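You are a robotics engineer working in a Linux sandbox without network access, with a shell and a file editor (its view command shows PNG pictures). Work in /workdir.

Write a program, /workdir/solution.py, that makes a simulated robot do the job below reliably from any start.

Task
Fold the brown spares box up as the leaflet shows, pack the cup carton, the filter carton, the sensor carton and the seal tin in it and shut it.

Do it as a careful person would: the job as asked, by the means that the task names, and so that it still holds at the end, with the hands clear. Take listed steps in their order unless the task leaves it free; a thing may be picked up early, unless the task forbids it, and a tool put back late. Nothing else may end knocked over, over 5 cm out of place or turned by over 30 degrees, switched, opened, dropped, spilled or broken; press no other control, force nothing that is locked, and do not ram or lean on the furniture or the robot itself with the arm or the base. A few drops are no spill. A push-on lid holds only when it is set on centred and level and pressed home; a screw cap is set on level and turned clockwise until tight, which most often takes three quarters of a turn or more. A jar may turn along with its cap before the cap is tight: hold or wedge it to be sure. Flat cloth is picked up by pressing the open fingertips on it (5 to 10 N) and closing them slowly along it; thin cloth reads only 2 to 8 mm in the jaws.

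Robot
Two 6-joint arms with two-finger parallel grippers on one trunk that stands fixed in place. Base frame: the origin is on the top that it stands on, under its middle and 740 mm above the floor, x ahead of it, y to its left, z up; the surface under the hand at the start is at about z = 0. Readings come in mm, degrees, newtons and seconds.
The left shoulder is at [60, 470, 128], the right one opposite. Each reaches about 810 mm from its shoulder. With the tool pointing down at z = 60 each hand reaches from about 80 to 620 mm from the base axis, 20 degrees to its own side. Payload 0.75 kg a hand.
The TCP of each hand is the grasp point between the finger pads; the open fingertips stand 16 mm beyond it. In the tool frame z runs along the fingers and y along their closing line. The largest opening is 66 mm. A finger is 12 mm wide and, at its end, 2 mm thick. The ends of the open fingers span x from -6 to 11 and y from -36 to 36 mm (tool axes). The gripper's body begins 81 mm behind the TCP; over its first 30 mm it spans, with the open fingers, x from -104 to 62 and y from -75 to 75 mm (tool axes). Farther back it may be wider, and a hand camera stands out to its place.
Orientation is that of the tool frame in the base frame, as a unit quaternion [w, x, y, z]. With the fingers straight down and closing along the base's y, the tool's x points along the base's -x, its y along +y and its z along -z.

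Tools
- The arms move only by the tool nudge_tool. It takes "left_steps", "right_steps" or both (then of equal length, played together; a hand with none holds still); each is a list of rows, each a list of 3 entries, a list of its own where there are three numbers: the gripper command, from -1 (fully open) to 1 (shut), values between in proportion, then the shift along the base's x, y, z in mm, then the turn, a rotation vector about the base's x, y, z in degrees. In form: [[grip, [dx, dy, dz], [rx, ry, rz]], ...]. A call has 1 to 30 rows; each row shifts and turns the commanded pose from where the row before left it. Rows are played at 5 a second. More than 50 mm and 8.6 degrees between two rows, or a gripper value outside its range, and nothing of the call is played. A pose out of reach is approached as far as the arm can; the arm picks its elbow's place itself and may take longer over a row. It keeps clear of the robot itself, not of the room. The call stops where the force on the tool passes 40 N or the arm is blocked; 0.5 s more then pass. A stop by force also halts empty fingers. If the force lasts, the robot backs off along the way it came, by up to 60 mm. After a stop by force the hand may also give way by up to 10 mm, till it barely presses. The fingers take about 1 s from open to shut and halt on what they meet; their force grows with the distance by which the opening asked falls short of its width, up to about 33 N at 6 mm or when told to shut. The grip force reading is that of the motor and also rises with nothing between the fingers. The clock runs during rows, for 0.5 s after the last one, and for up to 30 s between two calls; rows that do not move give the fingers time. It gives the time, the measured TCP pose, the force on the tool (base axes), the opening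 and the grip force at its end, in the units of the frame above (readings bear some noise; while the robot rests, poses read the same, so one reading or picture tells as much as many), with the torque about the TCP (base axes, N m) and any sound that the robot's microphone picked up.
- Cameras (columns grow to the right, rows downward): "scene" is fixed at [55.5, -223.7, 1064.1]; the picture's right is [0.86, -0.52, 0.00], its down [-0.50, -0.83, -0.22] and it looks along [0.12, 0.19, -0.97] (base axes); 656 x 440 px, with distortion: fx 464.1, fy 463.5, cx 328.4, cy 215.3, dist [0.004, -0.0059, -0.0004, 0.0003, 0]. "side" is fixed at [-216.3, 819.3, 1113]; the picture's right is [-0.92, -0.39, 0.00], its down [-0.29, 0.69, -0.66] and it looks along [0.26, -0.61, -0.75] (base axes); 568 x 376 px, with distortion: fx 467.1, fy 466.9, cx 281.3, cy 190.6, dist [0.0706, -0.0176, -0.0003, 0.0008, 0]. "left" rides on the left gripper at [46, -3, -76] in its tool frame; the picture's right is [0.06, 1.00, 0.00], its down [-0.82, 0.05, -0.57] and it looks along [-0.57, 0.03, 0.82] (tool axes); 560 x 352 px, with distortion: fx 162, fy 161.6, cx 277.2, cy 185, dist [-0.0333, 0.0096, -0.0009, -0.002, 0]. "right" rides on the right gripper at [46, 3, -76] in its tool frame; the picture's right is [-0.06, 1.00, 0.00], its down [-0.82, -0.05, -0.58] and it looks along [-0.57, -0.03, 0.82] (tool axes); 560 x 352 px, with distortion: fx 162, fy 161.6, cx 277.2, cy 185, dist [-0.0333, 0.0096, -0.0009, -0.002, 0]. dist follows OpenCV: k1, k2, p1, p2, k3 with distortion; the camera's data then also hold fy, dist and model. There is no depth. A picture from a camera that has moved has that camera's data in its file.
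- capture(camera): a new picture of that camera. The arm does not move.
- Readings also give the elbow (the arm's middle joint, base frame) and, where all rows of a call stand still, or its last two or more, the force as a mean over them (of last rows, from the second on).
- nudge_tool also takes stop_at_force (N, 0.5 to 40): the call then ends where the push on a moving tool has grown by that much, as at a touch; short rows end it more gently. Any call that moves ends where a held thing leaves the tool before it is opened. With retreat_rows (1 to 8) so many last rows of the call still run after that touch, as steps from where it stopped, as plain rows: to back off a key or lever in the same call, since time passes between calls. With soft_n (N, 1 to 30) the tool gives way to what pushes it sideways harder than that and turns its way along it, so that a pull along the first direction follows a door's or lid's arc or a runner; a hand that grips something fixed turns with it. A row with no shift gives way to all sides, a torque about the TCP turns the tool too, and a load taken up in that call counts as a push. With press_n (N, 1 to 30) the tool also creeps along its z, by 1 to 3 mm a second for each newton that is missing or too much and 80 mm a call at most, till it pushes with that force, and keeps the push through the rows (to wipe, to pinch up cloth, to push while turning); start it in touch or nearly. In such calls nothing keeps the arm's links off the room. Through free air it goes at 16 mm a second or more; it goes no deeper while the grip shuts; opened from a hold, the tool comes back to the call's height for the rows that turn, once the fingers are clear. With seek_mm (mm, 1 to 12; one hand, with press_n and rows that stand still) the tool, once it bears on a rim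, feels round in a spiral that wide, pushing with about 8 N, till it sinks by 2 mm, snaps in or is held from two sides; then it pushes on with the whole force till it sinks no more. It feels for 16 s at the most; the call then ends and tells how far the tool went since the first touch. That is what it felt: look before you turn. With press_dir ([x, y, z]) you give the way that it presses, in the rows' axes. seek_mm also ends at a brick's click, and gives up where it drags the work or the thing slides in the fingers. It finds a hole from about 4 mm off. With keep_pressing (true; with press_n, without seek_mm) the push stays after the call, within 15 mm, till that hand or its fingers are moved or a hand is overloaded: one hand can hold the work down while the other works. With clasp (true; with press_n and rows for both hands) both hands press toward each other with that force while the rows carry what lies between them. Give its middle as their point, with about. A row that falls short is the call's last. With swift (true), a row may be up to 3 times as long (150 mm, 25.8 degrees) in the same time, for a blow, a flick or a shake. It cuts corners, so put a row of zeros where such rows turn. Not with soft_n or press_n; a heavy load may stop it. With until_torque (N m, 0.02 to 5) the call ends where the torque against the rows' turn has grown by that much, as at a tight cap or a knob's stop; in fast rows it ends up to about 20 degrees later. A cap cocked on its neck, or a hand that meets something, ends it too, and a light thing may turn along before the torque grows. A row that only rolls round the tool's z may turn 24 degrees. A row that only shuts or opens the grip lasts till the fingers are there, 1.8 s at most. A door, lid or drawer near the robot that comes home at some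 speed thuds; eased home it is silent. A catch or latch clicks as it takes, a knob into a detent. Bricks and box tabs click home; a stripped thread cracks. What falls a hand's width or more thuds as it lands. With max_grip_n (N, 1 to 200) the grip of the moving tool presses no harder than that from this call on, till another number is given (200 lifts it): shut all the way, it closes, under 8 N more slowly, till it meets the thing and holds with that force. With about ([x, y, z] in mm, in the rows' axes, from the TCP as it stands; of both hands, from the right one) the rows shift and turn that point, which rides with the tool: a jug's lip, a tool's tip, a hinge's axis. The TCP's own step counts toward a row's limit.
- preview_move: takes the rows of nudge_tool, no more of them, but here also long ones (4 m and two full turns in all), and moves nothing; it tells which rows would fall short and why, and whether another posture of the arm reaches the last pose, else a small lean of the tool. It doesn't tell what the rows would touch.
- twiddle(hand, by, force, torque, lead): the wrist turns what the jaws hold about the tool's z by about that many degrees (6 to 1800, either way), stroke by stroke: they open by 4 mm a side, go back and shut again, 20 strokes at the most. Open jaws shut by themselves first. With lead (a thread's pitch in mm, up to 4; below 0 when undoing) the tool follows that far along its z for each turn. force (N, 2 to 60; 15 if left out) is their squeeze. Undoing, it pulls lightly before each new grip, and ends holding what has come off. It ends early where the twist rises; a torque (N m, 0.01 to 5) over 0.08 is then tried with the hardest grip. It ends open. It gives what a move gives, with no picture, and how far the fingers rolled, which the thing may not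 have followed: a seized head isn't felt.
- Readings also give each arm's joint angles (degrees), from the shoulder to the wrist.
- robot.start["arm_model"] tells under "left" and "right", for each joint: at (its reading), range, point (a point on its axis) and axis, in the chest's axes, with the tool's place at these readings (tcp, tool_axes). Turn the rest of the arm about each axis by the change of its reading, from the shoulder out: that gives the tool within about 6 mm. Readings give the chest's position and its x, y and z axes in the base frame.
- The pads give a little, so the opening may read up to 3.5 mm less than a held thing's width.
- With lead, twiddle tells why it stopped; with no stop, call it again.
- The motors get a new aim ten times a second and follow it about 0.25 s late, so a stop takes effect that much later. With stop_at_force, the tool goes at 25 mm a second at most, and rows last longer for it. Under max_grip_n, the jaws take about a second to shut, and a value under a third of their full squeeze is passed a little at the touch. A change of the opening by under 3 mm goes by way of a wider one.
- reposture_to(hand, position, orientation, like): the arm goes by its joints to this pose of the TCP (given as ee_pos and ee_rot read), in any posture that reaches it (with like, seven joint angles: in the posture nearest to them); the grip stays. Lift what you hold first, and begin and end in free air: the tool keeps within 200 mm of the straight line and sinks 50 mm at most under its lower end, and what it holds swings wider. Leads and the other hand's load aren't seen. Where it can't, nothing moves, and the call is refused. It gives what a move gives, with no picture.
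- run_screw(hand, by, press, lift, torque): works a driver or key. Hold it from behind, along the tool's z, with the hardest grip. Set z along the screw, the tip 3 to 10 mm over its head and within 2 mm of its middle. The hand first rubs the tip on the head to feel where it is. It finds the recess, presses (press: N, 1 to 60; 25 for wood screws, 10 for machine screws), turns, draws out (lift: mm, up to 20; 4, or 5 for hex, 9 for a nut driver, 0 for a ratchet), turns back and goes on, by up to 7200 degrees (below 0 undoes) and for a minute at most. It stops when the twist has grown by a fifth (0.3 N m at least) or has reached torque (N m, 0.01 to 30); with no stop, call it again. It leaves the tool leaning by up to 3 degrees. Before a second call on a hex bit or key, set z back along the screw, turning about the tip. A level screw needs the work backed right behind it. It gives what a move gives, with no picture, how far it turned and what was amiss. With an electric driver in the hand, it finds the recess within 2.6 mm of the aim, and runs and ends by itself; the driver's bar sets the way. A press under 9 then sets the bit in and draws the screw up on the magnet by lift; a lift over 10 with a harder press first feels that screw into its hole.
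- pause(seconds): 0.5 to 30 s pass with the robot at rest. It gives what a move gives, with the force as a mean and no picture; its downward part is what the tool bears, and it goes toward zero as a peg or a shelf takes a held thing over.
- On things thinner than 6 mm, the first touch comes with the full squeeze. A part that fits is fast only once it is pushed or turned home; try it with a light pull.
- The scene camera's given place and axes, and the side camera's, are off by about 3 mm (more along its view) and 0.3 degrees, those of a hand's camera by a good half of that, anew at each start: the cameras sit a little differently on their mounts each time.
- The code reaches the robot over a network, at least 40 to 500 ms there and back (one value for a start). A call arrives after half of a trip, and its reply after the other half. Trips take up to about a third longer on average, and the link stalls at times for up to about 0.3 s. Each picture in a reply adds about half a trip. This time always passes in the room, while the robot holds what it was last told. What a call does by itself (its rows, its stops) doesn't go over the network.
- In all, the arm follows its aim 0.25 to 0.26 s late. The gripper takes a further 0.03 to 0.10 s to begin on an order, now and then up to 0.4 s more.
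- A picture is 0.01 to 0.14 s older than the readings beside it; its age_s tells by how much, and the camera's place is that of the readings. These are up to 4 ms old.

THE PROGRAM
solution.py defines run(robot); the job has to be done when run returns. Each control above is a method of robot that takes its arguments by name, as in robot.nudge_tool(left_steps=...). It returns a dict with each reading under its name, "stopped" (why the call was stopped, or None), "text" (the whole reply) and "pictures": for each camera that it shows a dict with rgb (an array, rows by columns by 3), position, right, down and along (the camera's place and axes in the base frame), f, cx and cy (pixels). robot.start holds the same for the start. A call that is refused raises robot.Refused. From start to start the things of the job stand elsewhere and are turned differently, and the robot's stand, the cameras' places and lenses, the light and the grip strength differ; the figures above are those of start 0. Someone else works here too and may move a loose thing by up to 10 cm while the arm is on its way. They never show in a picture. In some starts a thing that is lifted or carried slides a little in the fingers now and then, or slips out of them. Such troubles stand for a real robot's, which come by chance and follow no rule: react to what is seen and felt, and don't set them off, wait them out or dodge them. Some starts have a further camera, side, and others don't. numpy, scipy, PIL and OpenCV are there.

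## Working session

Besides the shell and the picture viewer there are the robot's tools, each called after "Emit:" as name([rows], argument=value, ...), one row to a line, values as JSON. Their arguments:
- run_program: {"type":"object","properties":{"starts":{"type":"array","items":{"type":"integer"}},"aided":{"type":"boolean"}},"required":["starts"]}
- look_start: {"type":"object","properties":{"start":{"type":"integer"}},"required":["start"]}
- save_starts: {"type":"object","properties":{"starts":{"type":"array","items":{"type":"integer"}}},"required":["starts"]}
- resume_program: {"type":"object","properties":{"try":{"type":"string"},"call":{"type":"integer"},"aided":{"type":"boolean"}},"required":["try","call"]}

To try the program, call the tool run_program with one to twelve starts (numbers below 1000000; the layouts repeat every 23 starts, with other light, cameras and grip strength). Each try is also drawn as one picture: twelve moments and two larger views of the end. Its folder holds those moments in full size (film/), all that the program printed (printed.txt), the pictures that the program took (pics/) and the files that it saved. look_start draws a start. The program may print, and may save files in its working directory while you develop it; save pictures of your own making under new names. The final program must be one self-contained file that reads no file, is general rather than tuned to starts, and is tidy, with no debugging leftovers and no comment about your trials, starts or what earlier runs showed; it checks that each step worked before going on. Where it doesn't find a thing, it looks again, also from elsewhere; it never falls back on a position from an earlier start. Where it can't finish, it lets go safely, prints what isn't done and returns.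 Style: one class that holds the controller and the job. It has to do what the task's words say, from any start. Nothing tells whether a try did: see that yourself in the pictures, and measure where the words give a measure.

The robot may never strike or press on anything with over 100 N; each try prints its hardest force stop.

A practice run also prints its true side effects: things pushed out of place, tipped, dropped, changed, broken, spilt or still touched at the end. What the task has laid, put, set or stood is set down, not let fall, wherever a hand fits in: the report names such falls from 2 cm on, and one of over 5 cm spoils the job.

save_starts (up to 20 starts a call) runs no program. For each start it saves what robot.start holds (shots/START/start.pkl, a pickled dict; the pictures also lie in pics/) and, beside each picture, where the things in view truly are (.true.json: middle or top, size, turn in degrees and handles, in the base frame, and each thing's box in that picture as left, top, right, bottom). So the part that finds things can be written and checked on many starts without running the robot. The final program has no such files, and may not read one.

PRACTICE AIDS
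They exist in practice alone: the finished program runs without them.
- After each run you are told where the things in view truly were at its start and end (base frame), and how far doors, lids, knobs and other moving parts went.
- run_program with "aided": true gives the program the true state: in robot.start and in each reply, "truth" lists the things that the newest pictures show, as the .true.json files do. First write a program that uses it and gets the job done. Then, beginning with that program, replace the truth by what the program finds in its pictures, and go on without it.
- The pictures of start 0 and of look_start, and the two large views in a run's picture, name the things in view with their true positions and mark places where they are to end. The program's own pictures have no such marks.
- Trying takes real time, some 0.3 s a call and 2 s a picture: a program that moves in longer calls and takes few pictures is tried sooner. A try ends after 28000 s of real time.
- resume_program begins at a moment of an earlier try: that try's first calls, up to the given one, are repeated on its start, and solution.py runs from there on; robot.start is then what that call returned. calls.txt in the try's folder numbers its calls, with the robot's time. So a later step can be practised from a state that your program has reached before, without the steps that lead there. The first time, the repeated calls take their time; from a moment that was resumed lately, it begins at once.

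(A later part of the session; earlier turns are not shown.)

```bash
cd /workdir; cat src/e_fold.py src/f_lid.py
```

```text
    # ------------------------------------------------------------------ folding

    def angle(self, name):
        return float(self.state[SLOT[name][0]])

    def assume(self, angles):
        for name, angle in angles.items():
            self.state[SLOT[name]] = angle

    def shaped(self, angles):
        """The state with the creases at these angles."""
        state = self.state.copy()
        for crease, angle in angles.items():
            state[SLOT[crease]] = angle
        return state

    def carried(self, name, stop, angles):
        """A stop given on the flat blank, taken along by a panel when the creases stand at these angles."""
        shift, rotation = self.frames(self.shaped(angles), local=True)[name]
        return stop._replace(point=shift + rotation @ stop.point, rotation=rotation @ stop.rotation,
                             push=rotation @ stop.push)

    def insist(self, hand, stop, most=16.0):
        """Leads the command on until the fingertip has got to a stop against the card's spring."""
        lead = np.zeros(3)
        for _ in range(3):
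            short = stop.point - self.fingertip(hand, stop.finger)
            if np.linalg.norm(short) > 1.5:
                lead += 0.9 * short
                lead *= min(1.0, most / np.linalg.norm(lead))
                self.move(hand, [stop._replace(point=stop.point + lead)], 4.0)

    def start_side(self, sign):
        """Pinches a side's back ear across its width and rolls the side up with it."""
        name, s = "side" + sign, float(sign + "1")

        def plan(closing):
            above = Stop(np.array([123.8 * s, 95.0, 50.0]), lean(0, 0, [closing, 0, 0]), 0, 50.0)
            held = Stop(np.array([121.2 * s, 95.0, -0.5]), above.rotation, 0, 30.0)
            loose = Stop(np.array([124.0 * s, 95.0, 2.0]), above.rotation, 0, 52.0)
            return ([above] + [above._replace(point=above.point - [0, 0, z]) for z in (38.0, 52.0)]
                    + [self.carried(name, held, {name: angle}) for angle in (0, 10, 20, 30, 40, 48, 55)]
                    + [self.carried(name, loose._replace(point=loose.point + [0, 0, z]), {name: 55}) for z in (0, 8, 30)])

        stops = self.prepare("left", plan, spots=[(-20.0 * s, -20.0), (0.0, -20.0), (0.0, -40.0)])
        self.move("left", stops[1:2], free=True)
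        self.settle("left", 0.5)
        self.move("left", stops[2:3], 3.0)
        pinch = stops[3]._replace(point=stops[3].point - [0, 0, 1.5])
        self.move("left", [pinch._replace(opening=44.0)] + [pinch] * 4, 2.0, max_grip_n=12)
        self.check_grip("left", "ear", 42.3)
        self.move("left", stops[4:10], 5.0)
        self.wait(3)
        self.move("left", stops[10:], max_grip_n=200)
        self.assume({name: 27.0})
        self.look("left", doubtful=[name])
        if self.angle(name) < 14.0:
            raise Trouble("the side did not come up")

    def fold_side(self, sign):
        """Pushes a side far over the floor and holds it there, so that it springs back to upright."""
        name, s = "side" + sign, float(sign + "1")

        def plan(closing, v):
            def pushing(angle, lift=0.0):
                edge = self.carried(name, Stop(np.array([(144.7 if angle < 82 else 134.7) * s, v, 0.0]), np.eye(3), 0, 0), {name: angle}).point
                below = min(10.0, edge[2] - 2.0) * (angle < 82) * np.array([0.14 * s, 0.0, 1.0])
                return Stop(edge - below + [0.0, 0.0, lift], lean(8 * s, 10, [closing, 0, 0]), closing * s,
                            np.interp(angle, [30, 90], [OPENING, 24.0]))
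            first = pushing(np.clip(self.angle(name), 20.0, 75.0))
            first = first._replace(point=first.point + [6.0 * s, 0.0, 0.0])
            return ([first._replace(point=first.point + [0.0, 0.0, 45.0]), first]
                    + [pushing(angle) for angle in (45, 60, 75, 90, 105, 120, 133, 145) if angle > self.angle(name)]
                    + [pushing(angle) for angle in (125, 105, 85, 72)] + [pushing(72, 40.0)])

        if self.angle(name) < 14.0:
            self.start_side(sign)
        stops = self.prepare("left", plan, list(product((1, -1), (25.0, 45.0))), [(-20.0 * s, -20.0), (0.0, -20.0), (0.0, -40.0)])
        self.move("left", stops[1:2], 15.0, True)
        self.move("left", stops[2:-5], 5.0)
        self.insist("left", stops[-6])
        self.wait(6)
        self.move("left", stops[-5:], 10.0)
        self.assume({name: 85.0})
        self.look("left", doubtful=[name])
        if self.angle(name) < 76.0:
            raise Trouble("the side does not stay up")

    def twist(self, hand, name, stops, rest):
        """Pinches a panel at the third stop, takes it round to the tenth, holds it there and lets it spring back."""
        self.move(hand, stops[1:2], 15.0, True)
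        self.move(hand, stops[2:3] * 4)
        self.check_grip(hand, name.strip("+-"))
        self.move(hand, stops[3:10], 9.0)
        self.wait(6)
        self.check_grip(hand, name.strip("+-"))
        self.move(hand, stops[10:], 12.0)
        self.assume({name: rest})
        self.loosen(**{name: [4.0]})

    def fold_ear(self, end, sign):
        """Pinches an ear of an upright side from above and twists it well past square."""
        name, side = f"{end} ear{sign}", "side" + sign
        s, t = float(sign + "1"), 1.0 if end == "back" else -1.0
        hand = "left" if end == "back" else "right"

        def plan(closing, tilt):
            def at(angle, opening, out=0.0):
                rotation = aim([-s, -tilt * t, 0.0], np.array([0, 0, closing]))
                stop = Stop(np.array([(121.0 + out) * s, (100.5 - 10.0 * tilt) * t, 1.5]), rotation, 0, opening)
                return self.carried(name, stop, {name: angle, side: 88.0})
            now = self.angle(name)
            return ([at(now, 30.0, 50.0), at(now, 30.0), at(now, 0.0)] + [at(angle, 0.0) for angle in np.linspace(now, 138, 8)[1:]]
                    + [at(110, 0.0), at(82, 0.0), at(82, 18.0), at(82, 18.0, 50.0)])

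        spots = [(u * s, -v * t) for u in (-55.0, -25.0, 5.0) for v in (20.0, 50.0)]
        self.twist(hand, name, self.prepare(hand, plan, list(product((1, -1), (0.0, 0.2, 0.4))), spots), 79.0)

    @staticmethod
    def tipped(stop, pivot, angle):
        """A stop turned about a line across the box that lies on the table at this y."""
        rotation, pivot = turn([angle, 0.0, 0.0]), np.array([0.0, pivot, 0.0])
        return stop._replace(point=pivot + rotation @ (stop.point - pivot), rotation=rotation @ stop.rotation)

    def tip_box(self, hand, pivot, angle):
        """Pinches a side and tips the box by it. Gives the stops that set it down again and hold it there."""
        def plan(closing):
            pinch = Stop(np.array([96.5, 17.0, 23.0]), lean(0, -29 * SIGN[hand], [closing, 0, 0]), 0, 0.0)
            above = pinch._replace(point=pinch.point - 55.0 * pinch.rotation[:, 2], opening=30.0)
            return [above, pinch._replace(opening=30.0), pinch, self.tipped(pinch, pivot, angle)]

        stops = self.prepare(hand, plan)
        self.move(hand, stops[1:2], 15.0, True)
        self.move(hand, stops[2:3] * 4)
        self.check_grip(hand, "side")
        self.move(hand, stops[3:], 8.0)
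        self.check_grip(hand, "side")
        return [stops[2], stops[2]._replace(push=(0.0, 0.0, -18.0))]

    def front_plan(self, closing, u=50.0):
        """One finger lifts the front from below and rolls the inner wall over; the other then backs the front wall."""
        def at(front, over, reach, tilt, opening=None, push=(0.0, 0.0, 0.0), gap=0.0):
            inner = max(min(over / 2, 12.0), over - 96.0)
            angles = {"front": front, "rim": over - inner, "inner": inner}
            tip = self.carried("inner", Stop(np.array([u, -126.7 - reach, 0.0]), np.eye(3), 0, 0.0), angles).point
            if opening is None:
                opening = (tip[1] + 73.0 + gap) / np.cos(np.radians(tilt))
            return Stop(tip, lean(0, -tilt, [0, closing, 0]), closing, opening, push)

        under = Stop(np.array([u, -150.0, 7.0]), lean(0, -38, [0, closing, 0]), closing, 0.0)
        rising = [at(front, 22, 45.3, 38, 0.0) for front in (22, 32, 42)]
        return ([under._replace(point=under.point + [0.0, -45.0, 40.0]), under._replace(point=under.point + [0.0, -15.0, 8.0]), under]
                + [stop._replace(point=stop.point + [0.0, 10.0, -24.0]) for stop in rising]
                + [at(55, 16, 24, 38, 0.0), at(70, 16, 31, 38, 20.0), at(84, 18, 36, 38, 50.0), at(89, 50, 37, 38, 64.0, (0, 2, -2)),
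                   at(90, 85, 37, 36, None, (0, 3, -6)), at(90, 108, 37, 24, None, (0, 3, -8)),
                   at(89, 125, 37, 14, None, (0, -3, -9), 5.0), at(89, 142, 37, 6, None, (0, -6, -7), 4.0),
                   at(89, 155, 37, 0, None, (0, -6, -3), 2.0)])

    def fold_front(self):
        """Tips the blank up to get a finger under the front, then folds the front wall over the ears."""
        self.withdraw("left")
        stops = self.prepare("right", self.front_plan)
        down = self.tip_box("left", 292.0, -9.0)
        self.move("right", stops[1:3], 10.0, True)
        self.move("left", down, 6.0)
        self.move("right", stops[3:6], 6.0)
        self.assume({"front": 42.0, "rim": 11.0, "inner": 10.0, "side+": 89.0})
        self.look("right", doubtful=["front"])
        if self.angle("front") < 25.0:
            raise Trouble("the finger did not get under the front")
        for stop in stops[6:]:
            self.move("right", [stop], 6.0)
        self.assume({"front": 89.5, "rim": 90.0, "inner": 65.0, "side-": 89.0, "front ear+": 90.0, "front ear-": 90.0})
        self.lock_front(stops[0].finger)
        self.release("right", 24.0)
        self.release("left")
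        self.loosen(box=[6.0, 6.0, 3.0])
        self.look("right")

    def lock_front(self, closing):
        """Squeezes the inner wall against the front wall and rocks it, till its tabs drop into the floor."""
        clicks, outer = self.clicks, self.fingertip("right", -closing)
        pinch = Stop(np.array([outer[0], outer[1], 19.0]), lean(0, 0, [0, closing, 0]), -closing, 24.0)
        self.move("right", [pinch, pinch._replace(opening=16.0)], 5.0)
        pinch = Stop(pinch.point + [0.0, 8.0, 0.0], pinch.rotation, 0, 0.0)
        self.move("right", [pinch] * 4)
        for tilt, push in [(-12, 8.0), (0, -3.0), (8, -5.0)] * 4:
            if self.clicks == clicks:
                point = np.array([outer[0], self.fingertip("right")[1], 19.0])
                self.move("right", [Stop(point, lean(0, tilt, [0, closing, 0]), 0, 0.0, (0.0, 0.0, push))] * 3, 4.0)
        if self.clicks == clicks:
            raise Trouble("the tabs of the inner wall did not click")
        self.move("right", [Stop(self.fingertip("right"), pinch.rotation, 0, 0.0)], 6.0)
        self.assume({"rim": 82.0, "inner": 97.5})

    # ------------------------------------------------------------------ the lid

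    def raise_back(self):
        """Tips the box forward to get at the flap, then pulls the back wall up by it."""
        def plan(closing):
            def at(back, lid, flap, opening=0.0, away=0.0, pull=0.0):
                rotation = aim([0.0, -1.0, 0.0], np.array([0, 0, closing]))
                stop = Stop(np.array([50.0, 266.0 + away, 1.5]), rotation, 0, opening, (0.0, pull, 0.0))
                return self.carried("flap", stop, {"back": back, "lid": lid, "flap": flap})
            first = [self.tipped(at(-1, -1, 22, opening, away), -72.0, 15.0) for opening, away in ((OPENING, 60.0), (OPENING, 0.0), (0.0, 0.0))]
            return (first + [at(12, 14, 12)] + [at(*angles, pull=5.0) for angles in ((19, 22, 6), (30, 28, 6), (45, 30, 6), (62, 30, 0), (78, 30, -8))]
                    + [at(60, 24, 4), at(44, 16, 0), at(44, 16, 0, 40.0), at(44, 16, 0, 40.0, 60.0)])

        if self.angle("back") > 24.0:
            return
        stops = self.prepare("left", plan)
        down = self.tip_box("right", -72.0, 15.0)
        self.move("left", stops[1:2], 10.0, True)
        self.move("left", stops[2:3] * 4)
        self.check_grip("left", "flap")
        self.move("right", down, 6.0)
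        self.move("left", stops[3:9], 8.0)
        self.wait(6)
        self.check_grip("left", "flap")
        self.move("left", stops[9:], 12.0)
        self.assume({"back": 37.0, "lid": 14.0})
        self.release("right")
        self.look("left", doubtful=["back", "lid", "flap"])
        if self.angle("back") < 24.0:
            raise Trouble("the back wall does not stay up")

    def behind_lid(self, closing, back, lid, away=0.0):
        """The upper finger bears on the lid; as the lid comes down, the lower one comes to lie on the back wall."""
        lever = np.interp(lid, [30.0, 66.0], [38.0, 58.0])
        tip = self.carried("lid", Stop(np.array([0.0, 119.5 + lever, -1.0]), np.eye(3), 0, 0.0), {"back": back, "lid": lid}).point
        rise, run = tip[2] - 40.0, 72.0 - tip[1]
        tilt = min(np.interp(back + lid, [60.0, 110.0], [54.0, 45.0]), np.degrees(np.arctan2(rise, run)))
        opening = np.clip(rise / np.sin(np.radians(tilt)), 56.0, 64.0)
        return Stop(tip + [0.0, away, 0.0], lean(0, tilt, [0, -closing, 0]), closing, opening)

    def back_plan(self, closing):
        """Pushes the back wall up against the ears."""
        back, lid = self.angle("back"), self.angle("lid")
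        return ([self.behind_lid(closing, back, lid, away) for away in (65.0, 10.0)]
                + [self.behind_lid(closing, angle, lid) for angle in np.linspace(back, 92.0, 5)])

    def square_back(self):
        stops = self.prepare("left", self.back_plan, spots=[(u, -20.0) for u in (-30.0, 0.0, 30.0)],
                             shapes=[{"back": 90.0, "lid": self.angle("lid") + 8.0}])
        self.move("left", stops[1:], 8.0)
        self.wait(6)
        self.move("left", stops[-2::-1], 12.0)
        self.assume({"back": 44.0})
        self.look("left", doubtful=["back", "lid"])
        if self.angle("back") < 30.0:
            raise Trouble("the back wall does not stay up")

    def fold_wing(self, sign):
        """Twists a wing past square by its top corner, then presses it nearly flat on the lid between the fingers."""
        name, s = "wing" + sign, float(sign + "1")
        spots = [(u, v) for u in (-30.0, 0.0, 30.0) for v in (0.0, 25.0)]

        def twisting(closing, tilt):
            rotation = aim([-s * np.sin(np.radians(tilt)), -np.cos(np.radians(tilt)), 0.0], np.array([0, 0, closing]))

            def at(angle, opening, back=0.0):
                return self.carried(name, Stop(np.array([116.0 * s, 213.0, 1.5]) - back * rotation[:, 2], rotation, 0, opening), {name: angle})
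            now = self.angle(name)
            return ([at(now, 45.0, 55.0), at(now, 45.0), at(now, 0.0)] + [at(angle, 0.0) for angle in np.linspace(now, 143, 8)[1:]]
                    + [at(110, 0.0), at(82, 0.0), at(82, 22.0), at(82, 22.0, 50.0)])

        def pressing(closing, tilt):
            def at(angle, extra=0.0, back=0.0):
                half = np.radians(90.0 - angle / 2)
                inward, across = np.array([-s * np.cos(half), 0.0, np.sin(half)]), np.array([s * np.sin(half), 0.0, np.cos(half)])
                rotation = aim(np.sin(np.radians(tilt)) * inward - [0.0, np.cos(np.radians(tilt)), 0.0], closing * across)
                reach = 30.0 - 6.0 * np.cos(np.radians(tilt)) * np.cos(half)
                point = np.array([92.0 * s, 208.0, 1.5]) + inward * (27.0 * np.cos(half) - 4.0) - back * rotation[:, 2]
                return self.carried("lid", Stop(point, rotation, 0, min(2 * reach * np.sin(half) + 3.0 + extra, OPENING)), {})
            now = self.angle(name)
            return ([at(now, 16.0, 55.0), at(now, 16.0)] + [at(angle) for angle in np.linspace(now, 168, 8)]
                    + [at(130, 4.0), at(100, 14.0), at(100, 14.0, 55.0)])

        if self.angle(name) < 74.0:
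            self.twist("left", name, self.prepare("left", twisting, list(product((1, -1), (28, 36, 45))), spots), 83.0)
        stops = self.prepare("left", pressing, list(product((1, -1), (33, 42))), spots)
        self.move("left", stops[1:2], 15.0, True)
        self.move("left", stops[2:10], 7.0)
        self.wait(7)
        self.move("left", stops[10:], 12.0)
        self.assume({name: 95.0})
        self.look("left", doubtful=[name])
        if self.angle(name) < 89.0:
            raise Trouble("a wing does not stay square")

    def fold_flap(self):
        """Twists the flap a little past square. It keeps enough spring to hold the shut lid."""
        def plan(closing, tilt):
            rotation = aim([np.sin(np.radians(tilt)), -np.cos(np.radians(tilt)), 0.0], np.array([0, 0, closing]))

            def at(angle, opening, away=0.0):
                give = np.interp(angle, [60.0, 105.0], [0.0, 5.0])
                stop = Stop(np.array([40.0, 268.0, 1.5]) - away * rotation[:, 2], rotation, 0, opening)
                return self.carried("flap", stop, {"flap": angle, "back": self.angle("back") - give, "lid": self.angle("lid") - give})
            now = self.angle("flap")
            return ([at(now, 50.0, 65.0), at(now, 50.0), at(now, 0.0)] + [at(angle, 0.0) for angle in np.linspace(now, 110, 8)[1:]]
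                    + [at(85, 0.0), at(62, 0.0), at(62, 24.0), at(62, 24.0, 42.0)])

        spots = [(u, v) for u in (-30.0, 0.0, 30.0) for v in (-20.0, 10.0)]
        self.twist("left", "flap", self.prepare("left", plan, list(product((1, -1), (-40, -25, 25, 40))), spots), 61.0)
        self.look("left", doubtful=["flap"])
        if self.angle("flap") < 48.0:
            raise Trouble("the flap does not stay bent")

    def on_flap(self, closing, lid, flap, away=0.0):
        """The shut fingers on the outer face of the flap."""
        tip = self.carried("flap", Stop(np.array([0.0, 280.0, -1.0]), np.eye(3), 0, 0.0), {"back": 89.0, "lid": lid, "flap": flap}).point
        rotation = lean(0, -45, [0, closing, 0])
        return Stop(tip - away * rotation[:, 2], rotation, 0, 0.0)

    def shut(self):
        """Pushes the lid most of the way down against a backstop, tucks the flap in and presses the lid home."""
        def backstop(closing):
            stop = Stop(np.array([0.0, -75.5, 28.0]), lean(0, -42, [closing, 0, 0]), 0, 50.0)
            return [stop._replace(point=stop.point + shift) for shift in ([0.0, -45.0, 38.0], [0.0, -10.0, 0.0], 0.0)]

        def lowering(closing):
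            return self.back_plan(closing) + [self.behind_lid(closing, 91.0, lid) for lid in (25, 40, 52, 60, 65) if lid > self.angle("lid")]

        def tucking(closing):
            lid, flap = self.angle("back") + self.angle("lid") - 90.0, self.angle("flap")
            return ([self.on_flap(closing, lid, flap, away) for away in (45.0, 5.0)]
                    + [self.on_flap(closing, lid, angle) for angle in np.linspace(flap + 5.0, 123.0, 6)]
                    + [self.on_flap(closing, angle, 123.0) for angle in (69, 73, 77, 79)]
                    + [self.on_flap(closing, 79, 123.0, away) for away in (14.0, 45.0)])

        self.withdraw("left")
        brace = self.prepare("right", backstop)
        self.move("right", brace[1:], 8.0, True)
        stops = self.prepare("left", lowering)
        closing = stops[0].finger
        self.move("left", stops[1:], 7.0)
        self.assume({"back": 90.5, "lid": 65.5, "back ear+": 90.0, "back ear-": 90.0})
        self.move("right", brace[1::-1], 12.0, True)
        tuck = self.prepare("right", tucking)
        self.move("right", tuck[1:2], 8.0, True)
        self.move("right", tuck[2:8], 3.0)
        for lid, stop in zip((70, 74, 78, 81), tuck[8:12]):
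            self.move_both(self.behind_lid(closing, 91.0, lid), stop, 3.0)
        self.move("left", [self.behind_lid(closing, 91.0, 85.0)], 3.0)
        self.move("right", tuck[12:], 4.0)
        home = self.behind_lid(closing, 91.0, 89.0)
        self.move("left", [home], 3.0)
        self.wait(4)
        self.move("left", [home._replace(point=home.point + shift, opening=OPENING) for shift in ([0.0, 3.0, 10.0], [0.0, 25.0, 70.0])], 6.0)
        self.assume({"back": 88.5, "lid": 92.0, "flap": 88.0})
        self.look("left", "right", doubtful=["lid", "flap"])
        if self.angle("back") + self.angle("lid") < 175.0 or self.angle("flap") < 65.0:
            raise Trouble("the lid is not shut")
```

```bash
cd /workdir; cat src/g_job.py; cat dev.py mock.py
```

```text
    # ------------------------------------------------------------------ packing

    def spot_spare(self, name):
        """Finds a spare with the right hand's camera, else with the fixed cameras, else with these from a clear view."""
        if name in self.spares:
            share, *place = self.find_spare(name, [self.capture("right")], self.spares[name][0], 45.0)
            if share > 0.45:
                self.spares[name] = tuple(place)
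                return True
        self.spares.pop(name, None)
        self.park()
        self.survey([self.capture(camera) for camera in self.fixed])
        if name not in self.spares:
            raise Trouble(f"the {name} is not to be seen")
        return False

    def packing_plan(self, name, start, end):
        """Picks a spare up across its width with the jaws at one yaw and sets it in its berth at another."""
        origin, yaw = self.box_pose()
        source, berth = (yaw.T @ ([*self.spares[name][0], 0.0] - origin))[:2], np.array(BERTHS[name])
        width = SPARES[name][1]

        def at(point, height, angle, opening):
            return Stop(np.array([*point, height]), turn([0, 0, angle]) @ turn([180, 0, 0]), 0, opening)

        via = np.array([max((source[0] + berth[0]) / 2, -10.0), (source[1] + berth[1]) / 2])
        return [at(source, 70.0, start, OPENING), at(source, 34.0, start, width + 20.0), at(source, TRAY + 6.0, start, width + 20.0),
                at(source, TRAY + 6.0, start, width - 12.0), at(source, 50.0, start, width - 12.0),
                at(via, 72.0, (start + end) / 2, width - 12.0), at(berth, 72.0, end, width - 12.0), at(berth, CARD + 5.0, end, width - 12.0),
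                at(berth, CARD + 5.5, end, width + 6.0), at(berth, 75.0, end, width + 6.0)]

    def grips(self, name):
        """The yaws of the jaws, in the box frame, at which a spare can be taken and set down."""
        if name == "seal tin":
            return [(start, end) for start in range(-180, 180, 45) for end in (-270, -90, 90, 270) if abs(end - start) <= 135]
        yaw = (self.spares[name][1] - self.state[SLOT["box"]][2] + 90.0) % 180.0 - 90.0
        return [(yaw, 0.0), (yaw + 180.0, 180.0), (yaw, 180.0 * np.sign(yaw)), (yaw - 180.0 * np.sign(yaw), 0.0)]

    def in_berth(self, name):
        origin, yaw = self.box_pose()
        return np.abs((yaw.T @ ([*self.spares[name][0], 0.0] - origin))[:2] - BERTHS[name]).max() < 12.0

    def pack(self, name):
        """Takes a spare from where it lies and sets it down in its berth in the box."""
        self.withdraw("left", 20.0)
        if name not in self.spares:
            self.spot_spare(name)
        for _ in range(5):
            if self.in_berth(name):
                return
            grip = self.choose("right", {grip: self.packing_plan(name, *grip) for grip in self.grips(name)}, (), ())[0]
            self.let_go("right")
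            self.travel("right", self.posture("right", self.packing_plan(name, *grip)[0], True), OPENING)
            before = self.spares[name][0]
            if self.spot_spare(name) and np.linalg.norm(self.spares[name][0] - before) < 15.0:
                break
        else:
            raise Trouble(f"the {name} is not where it was seen")
        if name != "seal tin":
            grip = (grip[0] + (self.grips(name)[0][0] - grip[0] + 90.0) % 180.0 - 90.0, grip[1])
        stops, width = self.packing_plan(name, *grip), SPARES[name][1]
        self.move("right", stops[1:2], 12.0, True)
        self.settle("right", 1.5)
        self.move("right", stops[2:3], 6.0, True)
        self.move("right", stops[3:4] * 5, max_grip_n=22)
        del self.spares[name]
        self.check_grip("right", name, width)
        self.move("right", stops[4:7], 14.0, again=0)
        self.check_grip("right", name, width)
        if self.look("right") > 20.0:
            self.move("right", stops[6:7], 14.0, again=0)
        self.move("right", [stops[7]._replace(point=stops[7].point + [0.0, 0.0, 26.0])], 10.0, again=0)
        self.settle("right", 1.5)
        self.move("right", stops[7:8], 4.0, again=0)
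        self.move("right", stops[8:9] * 3, max_grip_n=200)
        self.move("right", stops[9:], 12.0, True)
        self.move("right", [stops[9]._replace(opening=OPENING)])
        origin, yaw = self.box_pose()
        self.spares[name] = ((origin + yaw @ [*BERTHS[name], 0.0])[:2], self.state[SLOT["box"]][2])
        self.spot_spare(name)
        if not self.in_berth(name):
            raise Trouble(f"the {name} does not lie in its place")

    # ------------------------------------------------------------------ the job

    def back_off(self):
        """Opens both hands a little and takes them clear of the box."""
        for hand in HANDS:
            self.let_go(hand)
            balls = self.balls(hand, self.joints[hand], self.width[hand])
            if min(self.off_card(balls, self.frames()), balls[0][:, 2].min()) < 25.0:
                self.release(hand, min(self.width[hand] + 16.0, OPENING))
        self.park()

    def attempt(self, step, arguments, creases):
        """Carries out a step. Where it goes wrong, backs off, looks at everything afresh and tries again."""
        for left in (3, 2, 1, 0):
            try:
                if left < 3:
                    self.back_off()
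                    self.loosen(box=[10.0, 10.0, 4.0])
                    self.look(doubtful=creases)
                    self.survey([self.capture(name) for name in self.fixed])
                    if step not in (self.calibrate, self.seat_box):
                        self.seat_box()
                return step(*arguments)
            except (Trouble, self.robot.Refused) as trouble:
                self.log("TROUBLE", trouble)
                if not left:
                    raise Trouble(str(trouble)) from trouble

    def steps(self):
        """The job in its order: what is to be done, by which method, and the creases that it bends."""
        yield from (("calibrate a hand", self.calibrate, (hand,), []) for hand in HANDS)
        yield "slide the blank into place", self.seat_box, (), []
        yield from (("fold a side up", self.fold_side, (sign,), ["side" + sign]) for sign in "+-")
        yield from ((f"fold a {end} ear in", self.fold_ear, (end, sign), [f"{end} ear{sign}"]) for end in ("back", "front") for sign in "+-")
        yield "fold and lock the front wall", self.fold_front, (), ["front", "rim", "inner"]
        yield "draw the box into place", self.seat_box, (), []
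        yield "raise the back wall", self.raise_back, (), ["back", "lid", "flap"]
        yield "square the back wall", self.square_back, (), ["back", "lid"]
        yield from (("fold a wing in", self.fold_wing, (sign,), ["back", "lid", "wing" + sign]) for sign in "+-")
        yield "fold the flap", self.fold_flap, (), ["back", "lid", "flap"]
        yield from ((f"pack the {name}", self.pack, (name,), []) for name in SPARES)
        yield "shut the lid", self.shut, (), ["back", "lid", "flap"]

    def run(self):
        undone = list(self.steps())
        try:
            self.begin()
            while undone:
                self.attempt(*undone[0][1:])
                undone.pop(0)
        except (Trouble, self.robot.Refused) as trouble:
            print(f"Stopped, because {trouble}. Not done: {'; '.join(step[0] for step in undone)}.")
        try:
            self.back_off()
        except (Trouble, self.robot.Refused) as trouble:
            print(f"The hands could not be taken clear: {trouble}.")


def run(robot):
    BoxJob(robot).run()
import pickle, numpy as np, time, sys, glob, os, cv2
from PIL import Image
np.set_printoptions(precision=1,suppress=True,linewidth=200)
def source(parts=None):
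    return ''.join(open(f).read() for f in sorted(glob.glob('/workdir/src/*.py')))
G={'__name__':'dev'}
open('/workdir/tmp/all.py','w').write(source())
exec(compile(source(),'/workdir/tmp/all.py','exec'),G); globals().update({k:v for k,v in G.items() if not k.startswith('__')})
TN={'front':'front wall','rim':'wall top','inner':'inner wall','back':'back wall','lid':'lid','flap':'lid flap'}
for s,n in (('+','right'),('-','left')): TN.update({'side'+s:n+' side','front ear'+s:n+' front ear','back ear'+s:n+' back ear','wing'+s:n+' lid wing'})
class Rec:
    def __init__(s,robot):
        s.robot=robot; s.start=robot.start; s.Refused=robot.Refused; s.f=open('log.pkl','wb'); s.n=0; s.last=robot.start; s.job=None
        pickle.dump(('start',{},robot.start,None),s.f)
    def __getattr__(s,n):
        def f(**k):
            r=getattr(s.robot,n)(**k); s.n+=1; s.last=r
            if 'time_s' in r: s.time=r['time_s']; s.moved=r
            pickle.dump((n,k,r,s.job.snap() if s.job else None),s.f); s.f.flush(); return r
        return f
def readlog(d):
    out=[]
    with open(d+'/log.pkl','rb') as f:
        while True:
            try: out.append(pickle.load(f))
            except EOFError: return out
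def truth_of(r,mirrored=False):
    T={t['name']:t for t in r.get('truth',[])}; out={}
    for k,n in TN.items():
        if mirrored: k=k.translate(str.maketrans('+-','-+'))
        if 'brown spares box '+n in T: out[k]=T['brown spares box '+n]['now']
    if 'brown spares box' in T:
        b=T['brown spares box']; out['box']=[b['centre'][0],b['centre'][1],b['yaw'],b['tilt'],b['centre'][2]]
        if mirrored: out['box'][1]*=-1; out['box'][2]=(360-b['yaw'])%360-180
    return out
class Dev(BoxJob):
    def __init__(s,robot,record=True):
        s.out=open('out.txt','a') if record else sys.stdout
        super().__init__(Rec(robot) if record else robot)
        if record: s.robot.job=s
    def log(s,*a): print(f'[{getattr(s.robot,"n",0)}]',*a,file=s.out,flush=True)
    def snap(s): return {k:v for k,v in s.__dict__.items() if k not in ('robot','out','edges') and not callable(v)}
    def save(s,tag):
        pickle.dump((s.robot.n,s.snap()),open(f'ck_{tag}.pkl','wb')); pickle.dump(s.robot.moved,open(f'ck_{tag}.last','wb')); s.log('CHECKPOINT',tag,'call',s.robot.n,'t',s.robot.time)
    def load(s,run,tag):
        if isinstance(tag,int):
            e=entry(run,tag); s.__dict__.update(e[3]); s.robot.n=tag; s.robot.first=tag; s.read(e[2]); s.note(); return
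        n,d=pickle.load(open(f'/workdir/runs/{run}/ck_{tag}.pkl','rb')); s.__dict__.update(d); s.robot.n=n; s.note()
    def note(s): open('first.txt','w').write(str(s.robot.n))
    def truth(s): return truth_of(s.robot.last,s.mirrored)
    def tell(s,*a):
        t=s.truth(); s.log(*a,'| T',{k:v for k,v in t.items() if k=='box' or abs(v)>.9})
    def adopt(s):
        for k,v in s.truth().items():
            if k!='box': s.state[SLOT[k]]=v
    def play(s,tracks,free=False,again=4,**k):
        n=max(len(t) for t in tracks.values()); worst=1e9
        for i in range(n):
            c=[(tracks[h][min(i,len(tracks[h])-1)][:2] if h in tracks else (s.goal.get(h,s.joints[h]),s.grip[h])) for h in HANDS]
            worst=min(worst,s.apart(s.balls('left',*c[0]),s.balls('right',*c[1])))
        if worst<5: s.log('CLOSE arms',round(worst))
        o,Y=s.box_pose()
        for h,t in tracks.items():
            bad={}
            for q,op,_ in t[::-2]:
                P,n=hull_points(op); P=P[P[:,2]<-24]; p,R=s.tool(h,q); W=p+P@R.T
                g=panel_gaps(s,(W-o)@Y); g['table']=W[:,2]; g['pole']=np.hypot(W[:,0],W[:,1])-25
                for name,d in g.items():
                    if d.min()<3 and d.min()<bad.get(name,(9,))[0]: bad[name]=(round(d.min()),P[d.argmin()].round().astype(int).tolist())
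            if bad: s.log('CLOSE',h,bad)
        return super().play(tracks,free,again,**k)
    def go(s,h,stops,step=12,free=False,**k):
        Y=s.box_pose()[1]
        s.play({h:s.track(h,[(s.place(A(p,float),R,f,o),o,Y@A(push,float)) for p,R,f,o,push in stops],step)},free=free,**k)
    def sync(s):
        b=s.truth().get('box')
        if b and abs(b[3])<3 and getattr(s.robot.robot,'mock',0) is not True: s.state[SLOT['box']]=[b[0]+4.6,b[1]+.7,b[2]]; s.adopt()
    def choose(s,hand,plans,spots,shapes):
        try: return super().choose(hand,plans,spots,shapes)
        except Trouble:
            H=s.holds(OTHER[hand],spots,shapes) if spots else [(None,s.balls(OTHER[hand],s.joints[OTHER[hand]],s.width[OTHER[hand]]),99)]
            for i,plan in enumerate(plans):
                w=s.swept(hand,plan)
                if not w:
                    q=UPRIGHT; Q=[]
                    for st in plan: q=s.solve(hand,*s.place(*st[:4]),q); Q.append(np.degrees(q))
                    s.log('plan',i,'unreachable',np.min(Q,0).round(),np.max(Q,0).round())
                else:
                    b=tuple(map(np.concatenate,zip(*w))); s.log('plan',i,'room',[round(s.off_room(x)) for x in w],'card',round(s.off_card(w[0],s.frames())),'apart',max([round(min(r,s.apart(b,hb))) for _,hb,r in H],default=None))
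            raise
    def look(s,h):
        if getattr(s.robot.robot,'mock',0) is True: return
        views=[s.capture(h),s.capture('scene')]; s.sync(); before=s.fingertip(h); o=s.state[SLOT['box']].copy()
        s.loosen(box=[3,3,1],**{h:[.3]*6+[1]*3+[0]*12},**{n:[1.] for n in CREASES}); n=s.fit(views)
        s.log('look',h,n,'tip change',s.fingertip(h)-before,'box',s.state[SLOT['box']]-o)
    def st(s,h,f=0,tag=''):
        t=s.truth(); b=t.pop('box',None); o=s.__dict__.setdefault('_told',{})
        ch=' '.join(f"{k.replace('front ear','fe').replace('back ear','be')}={v:.0f}" for k,v in t.items() if abs(v-o.get(k,0))>1.4); o.update({k:v for k,v in t.items() if abs(v-o.get(k,0))>1.4})
        s.log(tag,h[0],'tip',s.fingertip(h,f),'F',s.force[h].round(),'w',s.width[h],'box',b and [int(x) for x in b[:4]],ch)
    def draw(s,view,state=None):
        im=view['rgb'].clip(0,255).astype(np.uint8).copy()
        if 'matched' in view and state is None:
            e,o,f=view['matched']
            for p,oo,ff,b in zip(e['pixels'],o,f,e['behind']):
                if ff or np.isinf(b): im[int(round(p[1])),int(round(p[0]))]=(0,0,255) if ff and abs(oo)<1 else (255,0,0)
        else:
            e=s.seen_edges(view,s.state if state is None else state)
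            for p,b in zip(e['pixels'],e['behind']):
                if b>.99: im[int(round(p[1])),int(round(p[0]))]=(0,0,255)
        return im
def grid(ims,cols,path,scale=1):
    h=max(i.shape[0] for i in ims); w=max(i.shape[1] for i in ims)
    o=np.zeros(((len(ims)+cols-1)//cols*h,cols*w,3),np.uint8)
    for k,i in enumerate(ims): o[k//cols*h:k//cols*h+i.shape[0],k%cols*w:k%cols*w+i.shape[1]]=i
    if scale!=1: o=cv2.resize(o,None,fx=scale,fy=scale,interpolation=cv2.INTER_CUBIC if scale>1 else cv2.INTER_AREA)
    Image.fromarray(o).save(path)
class Fake:
    def __init__(s,start): s.start=start; s.last=start; s.n=0
def shot(n): return pickle.load(open(f'/workdir/shots/{n}/start.pkl','rb'))
def lastrun(k=1): return sorted(glob.glob('/workdir/runs/*'))[-k]
Z=np.zeros(3); A=np.array
def resume(robot,run,call=None):
    """Dev with the controller state as it was after a given call of an earlier run."""
    j=Dev(robot)
    if isinstance(call,str): j.load(run,call)
    return j
def hull_points(opening):
    secs=[(16,-2.6,9.4,0,2),(8,-6,11.5,0,4.5),(0,-9,14,.5,7.5),(-20,-17,17,2,16),(-40,-28,27,4,26),(-75,-28,27,5,27)]
    P=[]
    for z in np.arange(16,-76,-4.):
        c=[np.interp(-z,[-s[0] for s in secs],[s[k] for s in secs]) for k in range(1,5)]
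        for x in np.linspace(c[0],c[1],5):
            for y in (c[2],(c[2]+c[3])/2,c[3]): P+=[(x,opening/2+y,z),(x,-opening/2-y,z)]
    n=len(P)
    for lo,hi in (((-40,-75,-105),(35,75,-75)),((40,-12,-95),(62,12,-73)),((-120,-25,-148),(-40,25,-100)),((-38,-38,-230),(38,38,-105))):
        P+=[(x,y,z) for x in np.linspace(lo[0],hi[0],6) for y in np.linspace(lo[1],hi[1],11) for z in np.linspace(lo[2],hi[2],4)]
    return np.array(P),n
def panel_gaps(j,pts,state=None):
    out={}
    for name,(sh,R) in j.frames(state,local=True).items():
        l=(pts-sh)@R; c=j.outline(name); s=np.roll(c,-1,0)-c; n=unit(np.stack([s[:,1],-s[:,0]],1))
        d=np.maximum(((l[:,None,:2]-c)*n).sum(2).max(1),0); e=np.maximum(np.abs(l[:,2]-1.5)-1.5,0); out[name]=np.hypot(d,e)
    return out
def leaflet_of(n):
    import json
    for f in glob.glob(f'/workdir/shots/{n%23}/pics/*.true.json'):
        for t in json.load(open(f))['things']:
            if t['name']=='leaflet':
                Y=turn([0,0,t['yaw']]); return A([*t['centre'][:2],0])-96.5*Y[:,1], Y@turn([60,0,0])

def entry(run,call):
    d='/workdir/runs/'+run; first=int(open(d+'/first.txt').read()) if os.path.exists(d+'/first.txt') else 0
    return readlog(d)[call-first]
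"""kinematic dry run: python3 mock.py START | RUN CALL"""
import os; os.environ['OMP_NUM_THREADS']='1'; os.environ['OPENBLAS_NUM_THREADS']='1'
import sys,copy,runpy; sys.path.insert(0,'/workdir')
from dev import *
class Mock:
    class Refused(Exception): pass
    mock=True
    def __init__(s,start,pics):
        s.start=start; s.r=copy.copy(start); s.pics=pics; s.t=0; s.n=0; s.r['text']=''; s.r['stopped']=None
        s.p={h:np.array(start[h+'_ee_pos']) for h in HANDS}; s.R={h:Rotation.from_quat(np.roll(start[h+'_ee_rot'],-1)).as_matrix() for h in HANDS}
        s.q={h:np.radians(np.delete(start[h+'_joint angles'],2)) for h in HANDS}
    def out(s):
        for h in HANDS:
            s.q[h]=BoxJob.inverse(h,s.p[h],s.R[h],s.q[h])
            s.r[h+'_ee_pos']=s.p[h].tolist(); s.r[h+'_ee_rot']=np.roll(Rotation.from_matrix(s.R[h]).as_quat(),1).tolist(); s.r[h+'_joint angles']=np.insert(np.degrees(s.q[h]),2,0).tolist()
        s.n+=1; s.r['time_s']=round(s.t,1); s.r['pictures']={}; return copy.copy(s.r)
    def nudge_tool(s,**k):
        for h in HANDS:
            rows=k.get(h+'_steps',[])
            assert len(rows)<=30
            for g,d,r in rows:
                assert np.linalg.norm(d)<=50 and np.linalg.norm(r)<=8.6 and abs(g)<=1,(g,d,r)
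                s.p[h]=s.p[h]+d; s.R[h]=turn(r)@s.R[h]; s.q[h]=BoxJob.inverse(h,s.p[h],s.R[h],s.q[h]); s.r[h+'_grip_width']=33*(1-g)
        s.t+=.7+.2*max(len(k.get(h+'_steps',[])) for h in HANDS); return s.out()
    def reposture_to(s,hand,position,orientation,like):
        s.p[hand]=np.array(position); s.R[hand]=Rotation.from_quat(np.roll(orientation,-1)).as_matrix(); s.q[hand]=np.radians(np.delete(like,2)); s.t+=3; return s.out()
    def pause(s,seconds): s.t+=seconds; return s.out()
    def capture(s,camera):
        p=dict(s.pics[camera]); p['rgb']=p['rgb']*0
        if camera in HANDS:
            y=3*SIGN[camera]; R=s.R[camera]; p['position']=s.p[camera]+R@[46,y,-76]
            p['right']=R@[-.02*y,1,0]; p['down']=R@[-.82,-y/60,-.57]; p['along']=R@[-.57,-.01*y,.82]
        s.t+=.4; return {'pictures':{camera:p},'text':'','stopped':None,'truth':s.r.get('truth',[])}
if __name__=='__main__':
    if len(sys.argv)>2:
        st=entry(sys.argv[1],int(sys.argv[2]))[2] if sys.argv[2].isdigit() else pickle.load(open(f'/workdir/runs/{sys.argv[1]}/ck_{sys.argv[2]}.last','rb')); pics=shot(int(sys.argv[1].split('start')[1].split('_')[0])%23)['pictures']
    else: st=shot(int(sys.argv[1])); pics=st['pictures']
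    os.makedirs('/workdir/tmp/mock',exist_ok=True); os.chdir('/workdir/tmp/mock'); open('out.txt','w')
    m=Mock(st,pics); runpy.run_path('/workdir/solution.py')['run'](m); print('mock ok, calls',m.n,'time',round(m.t))
```

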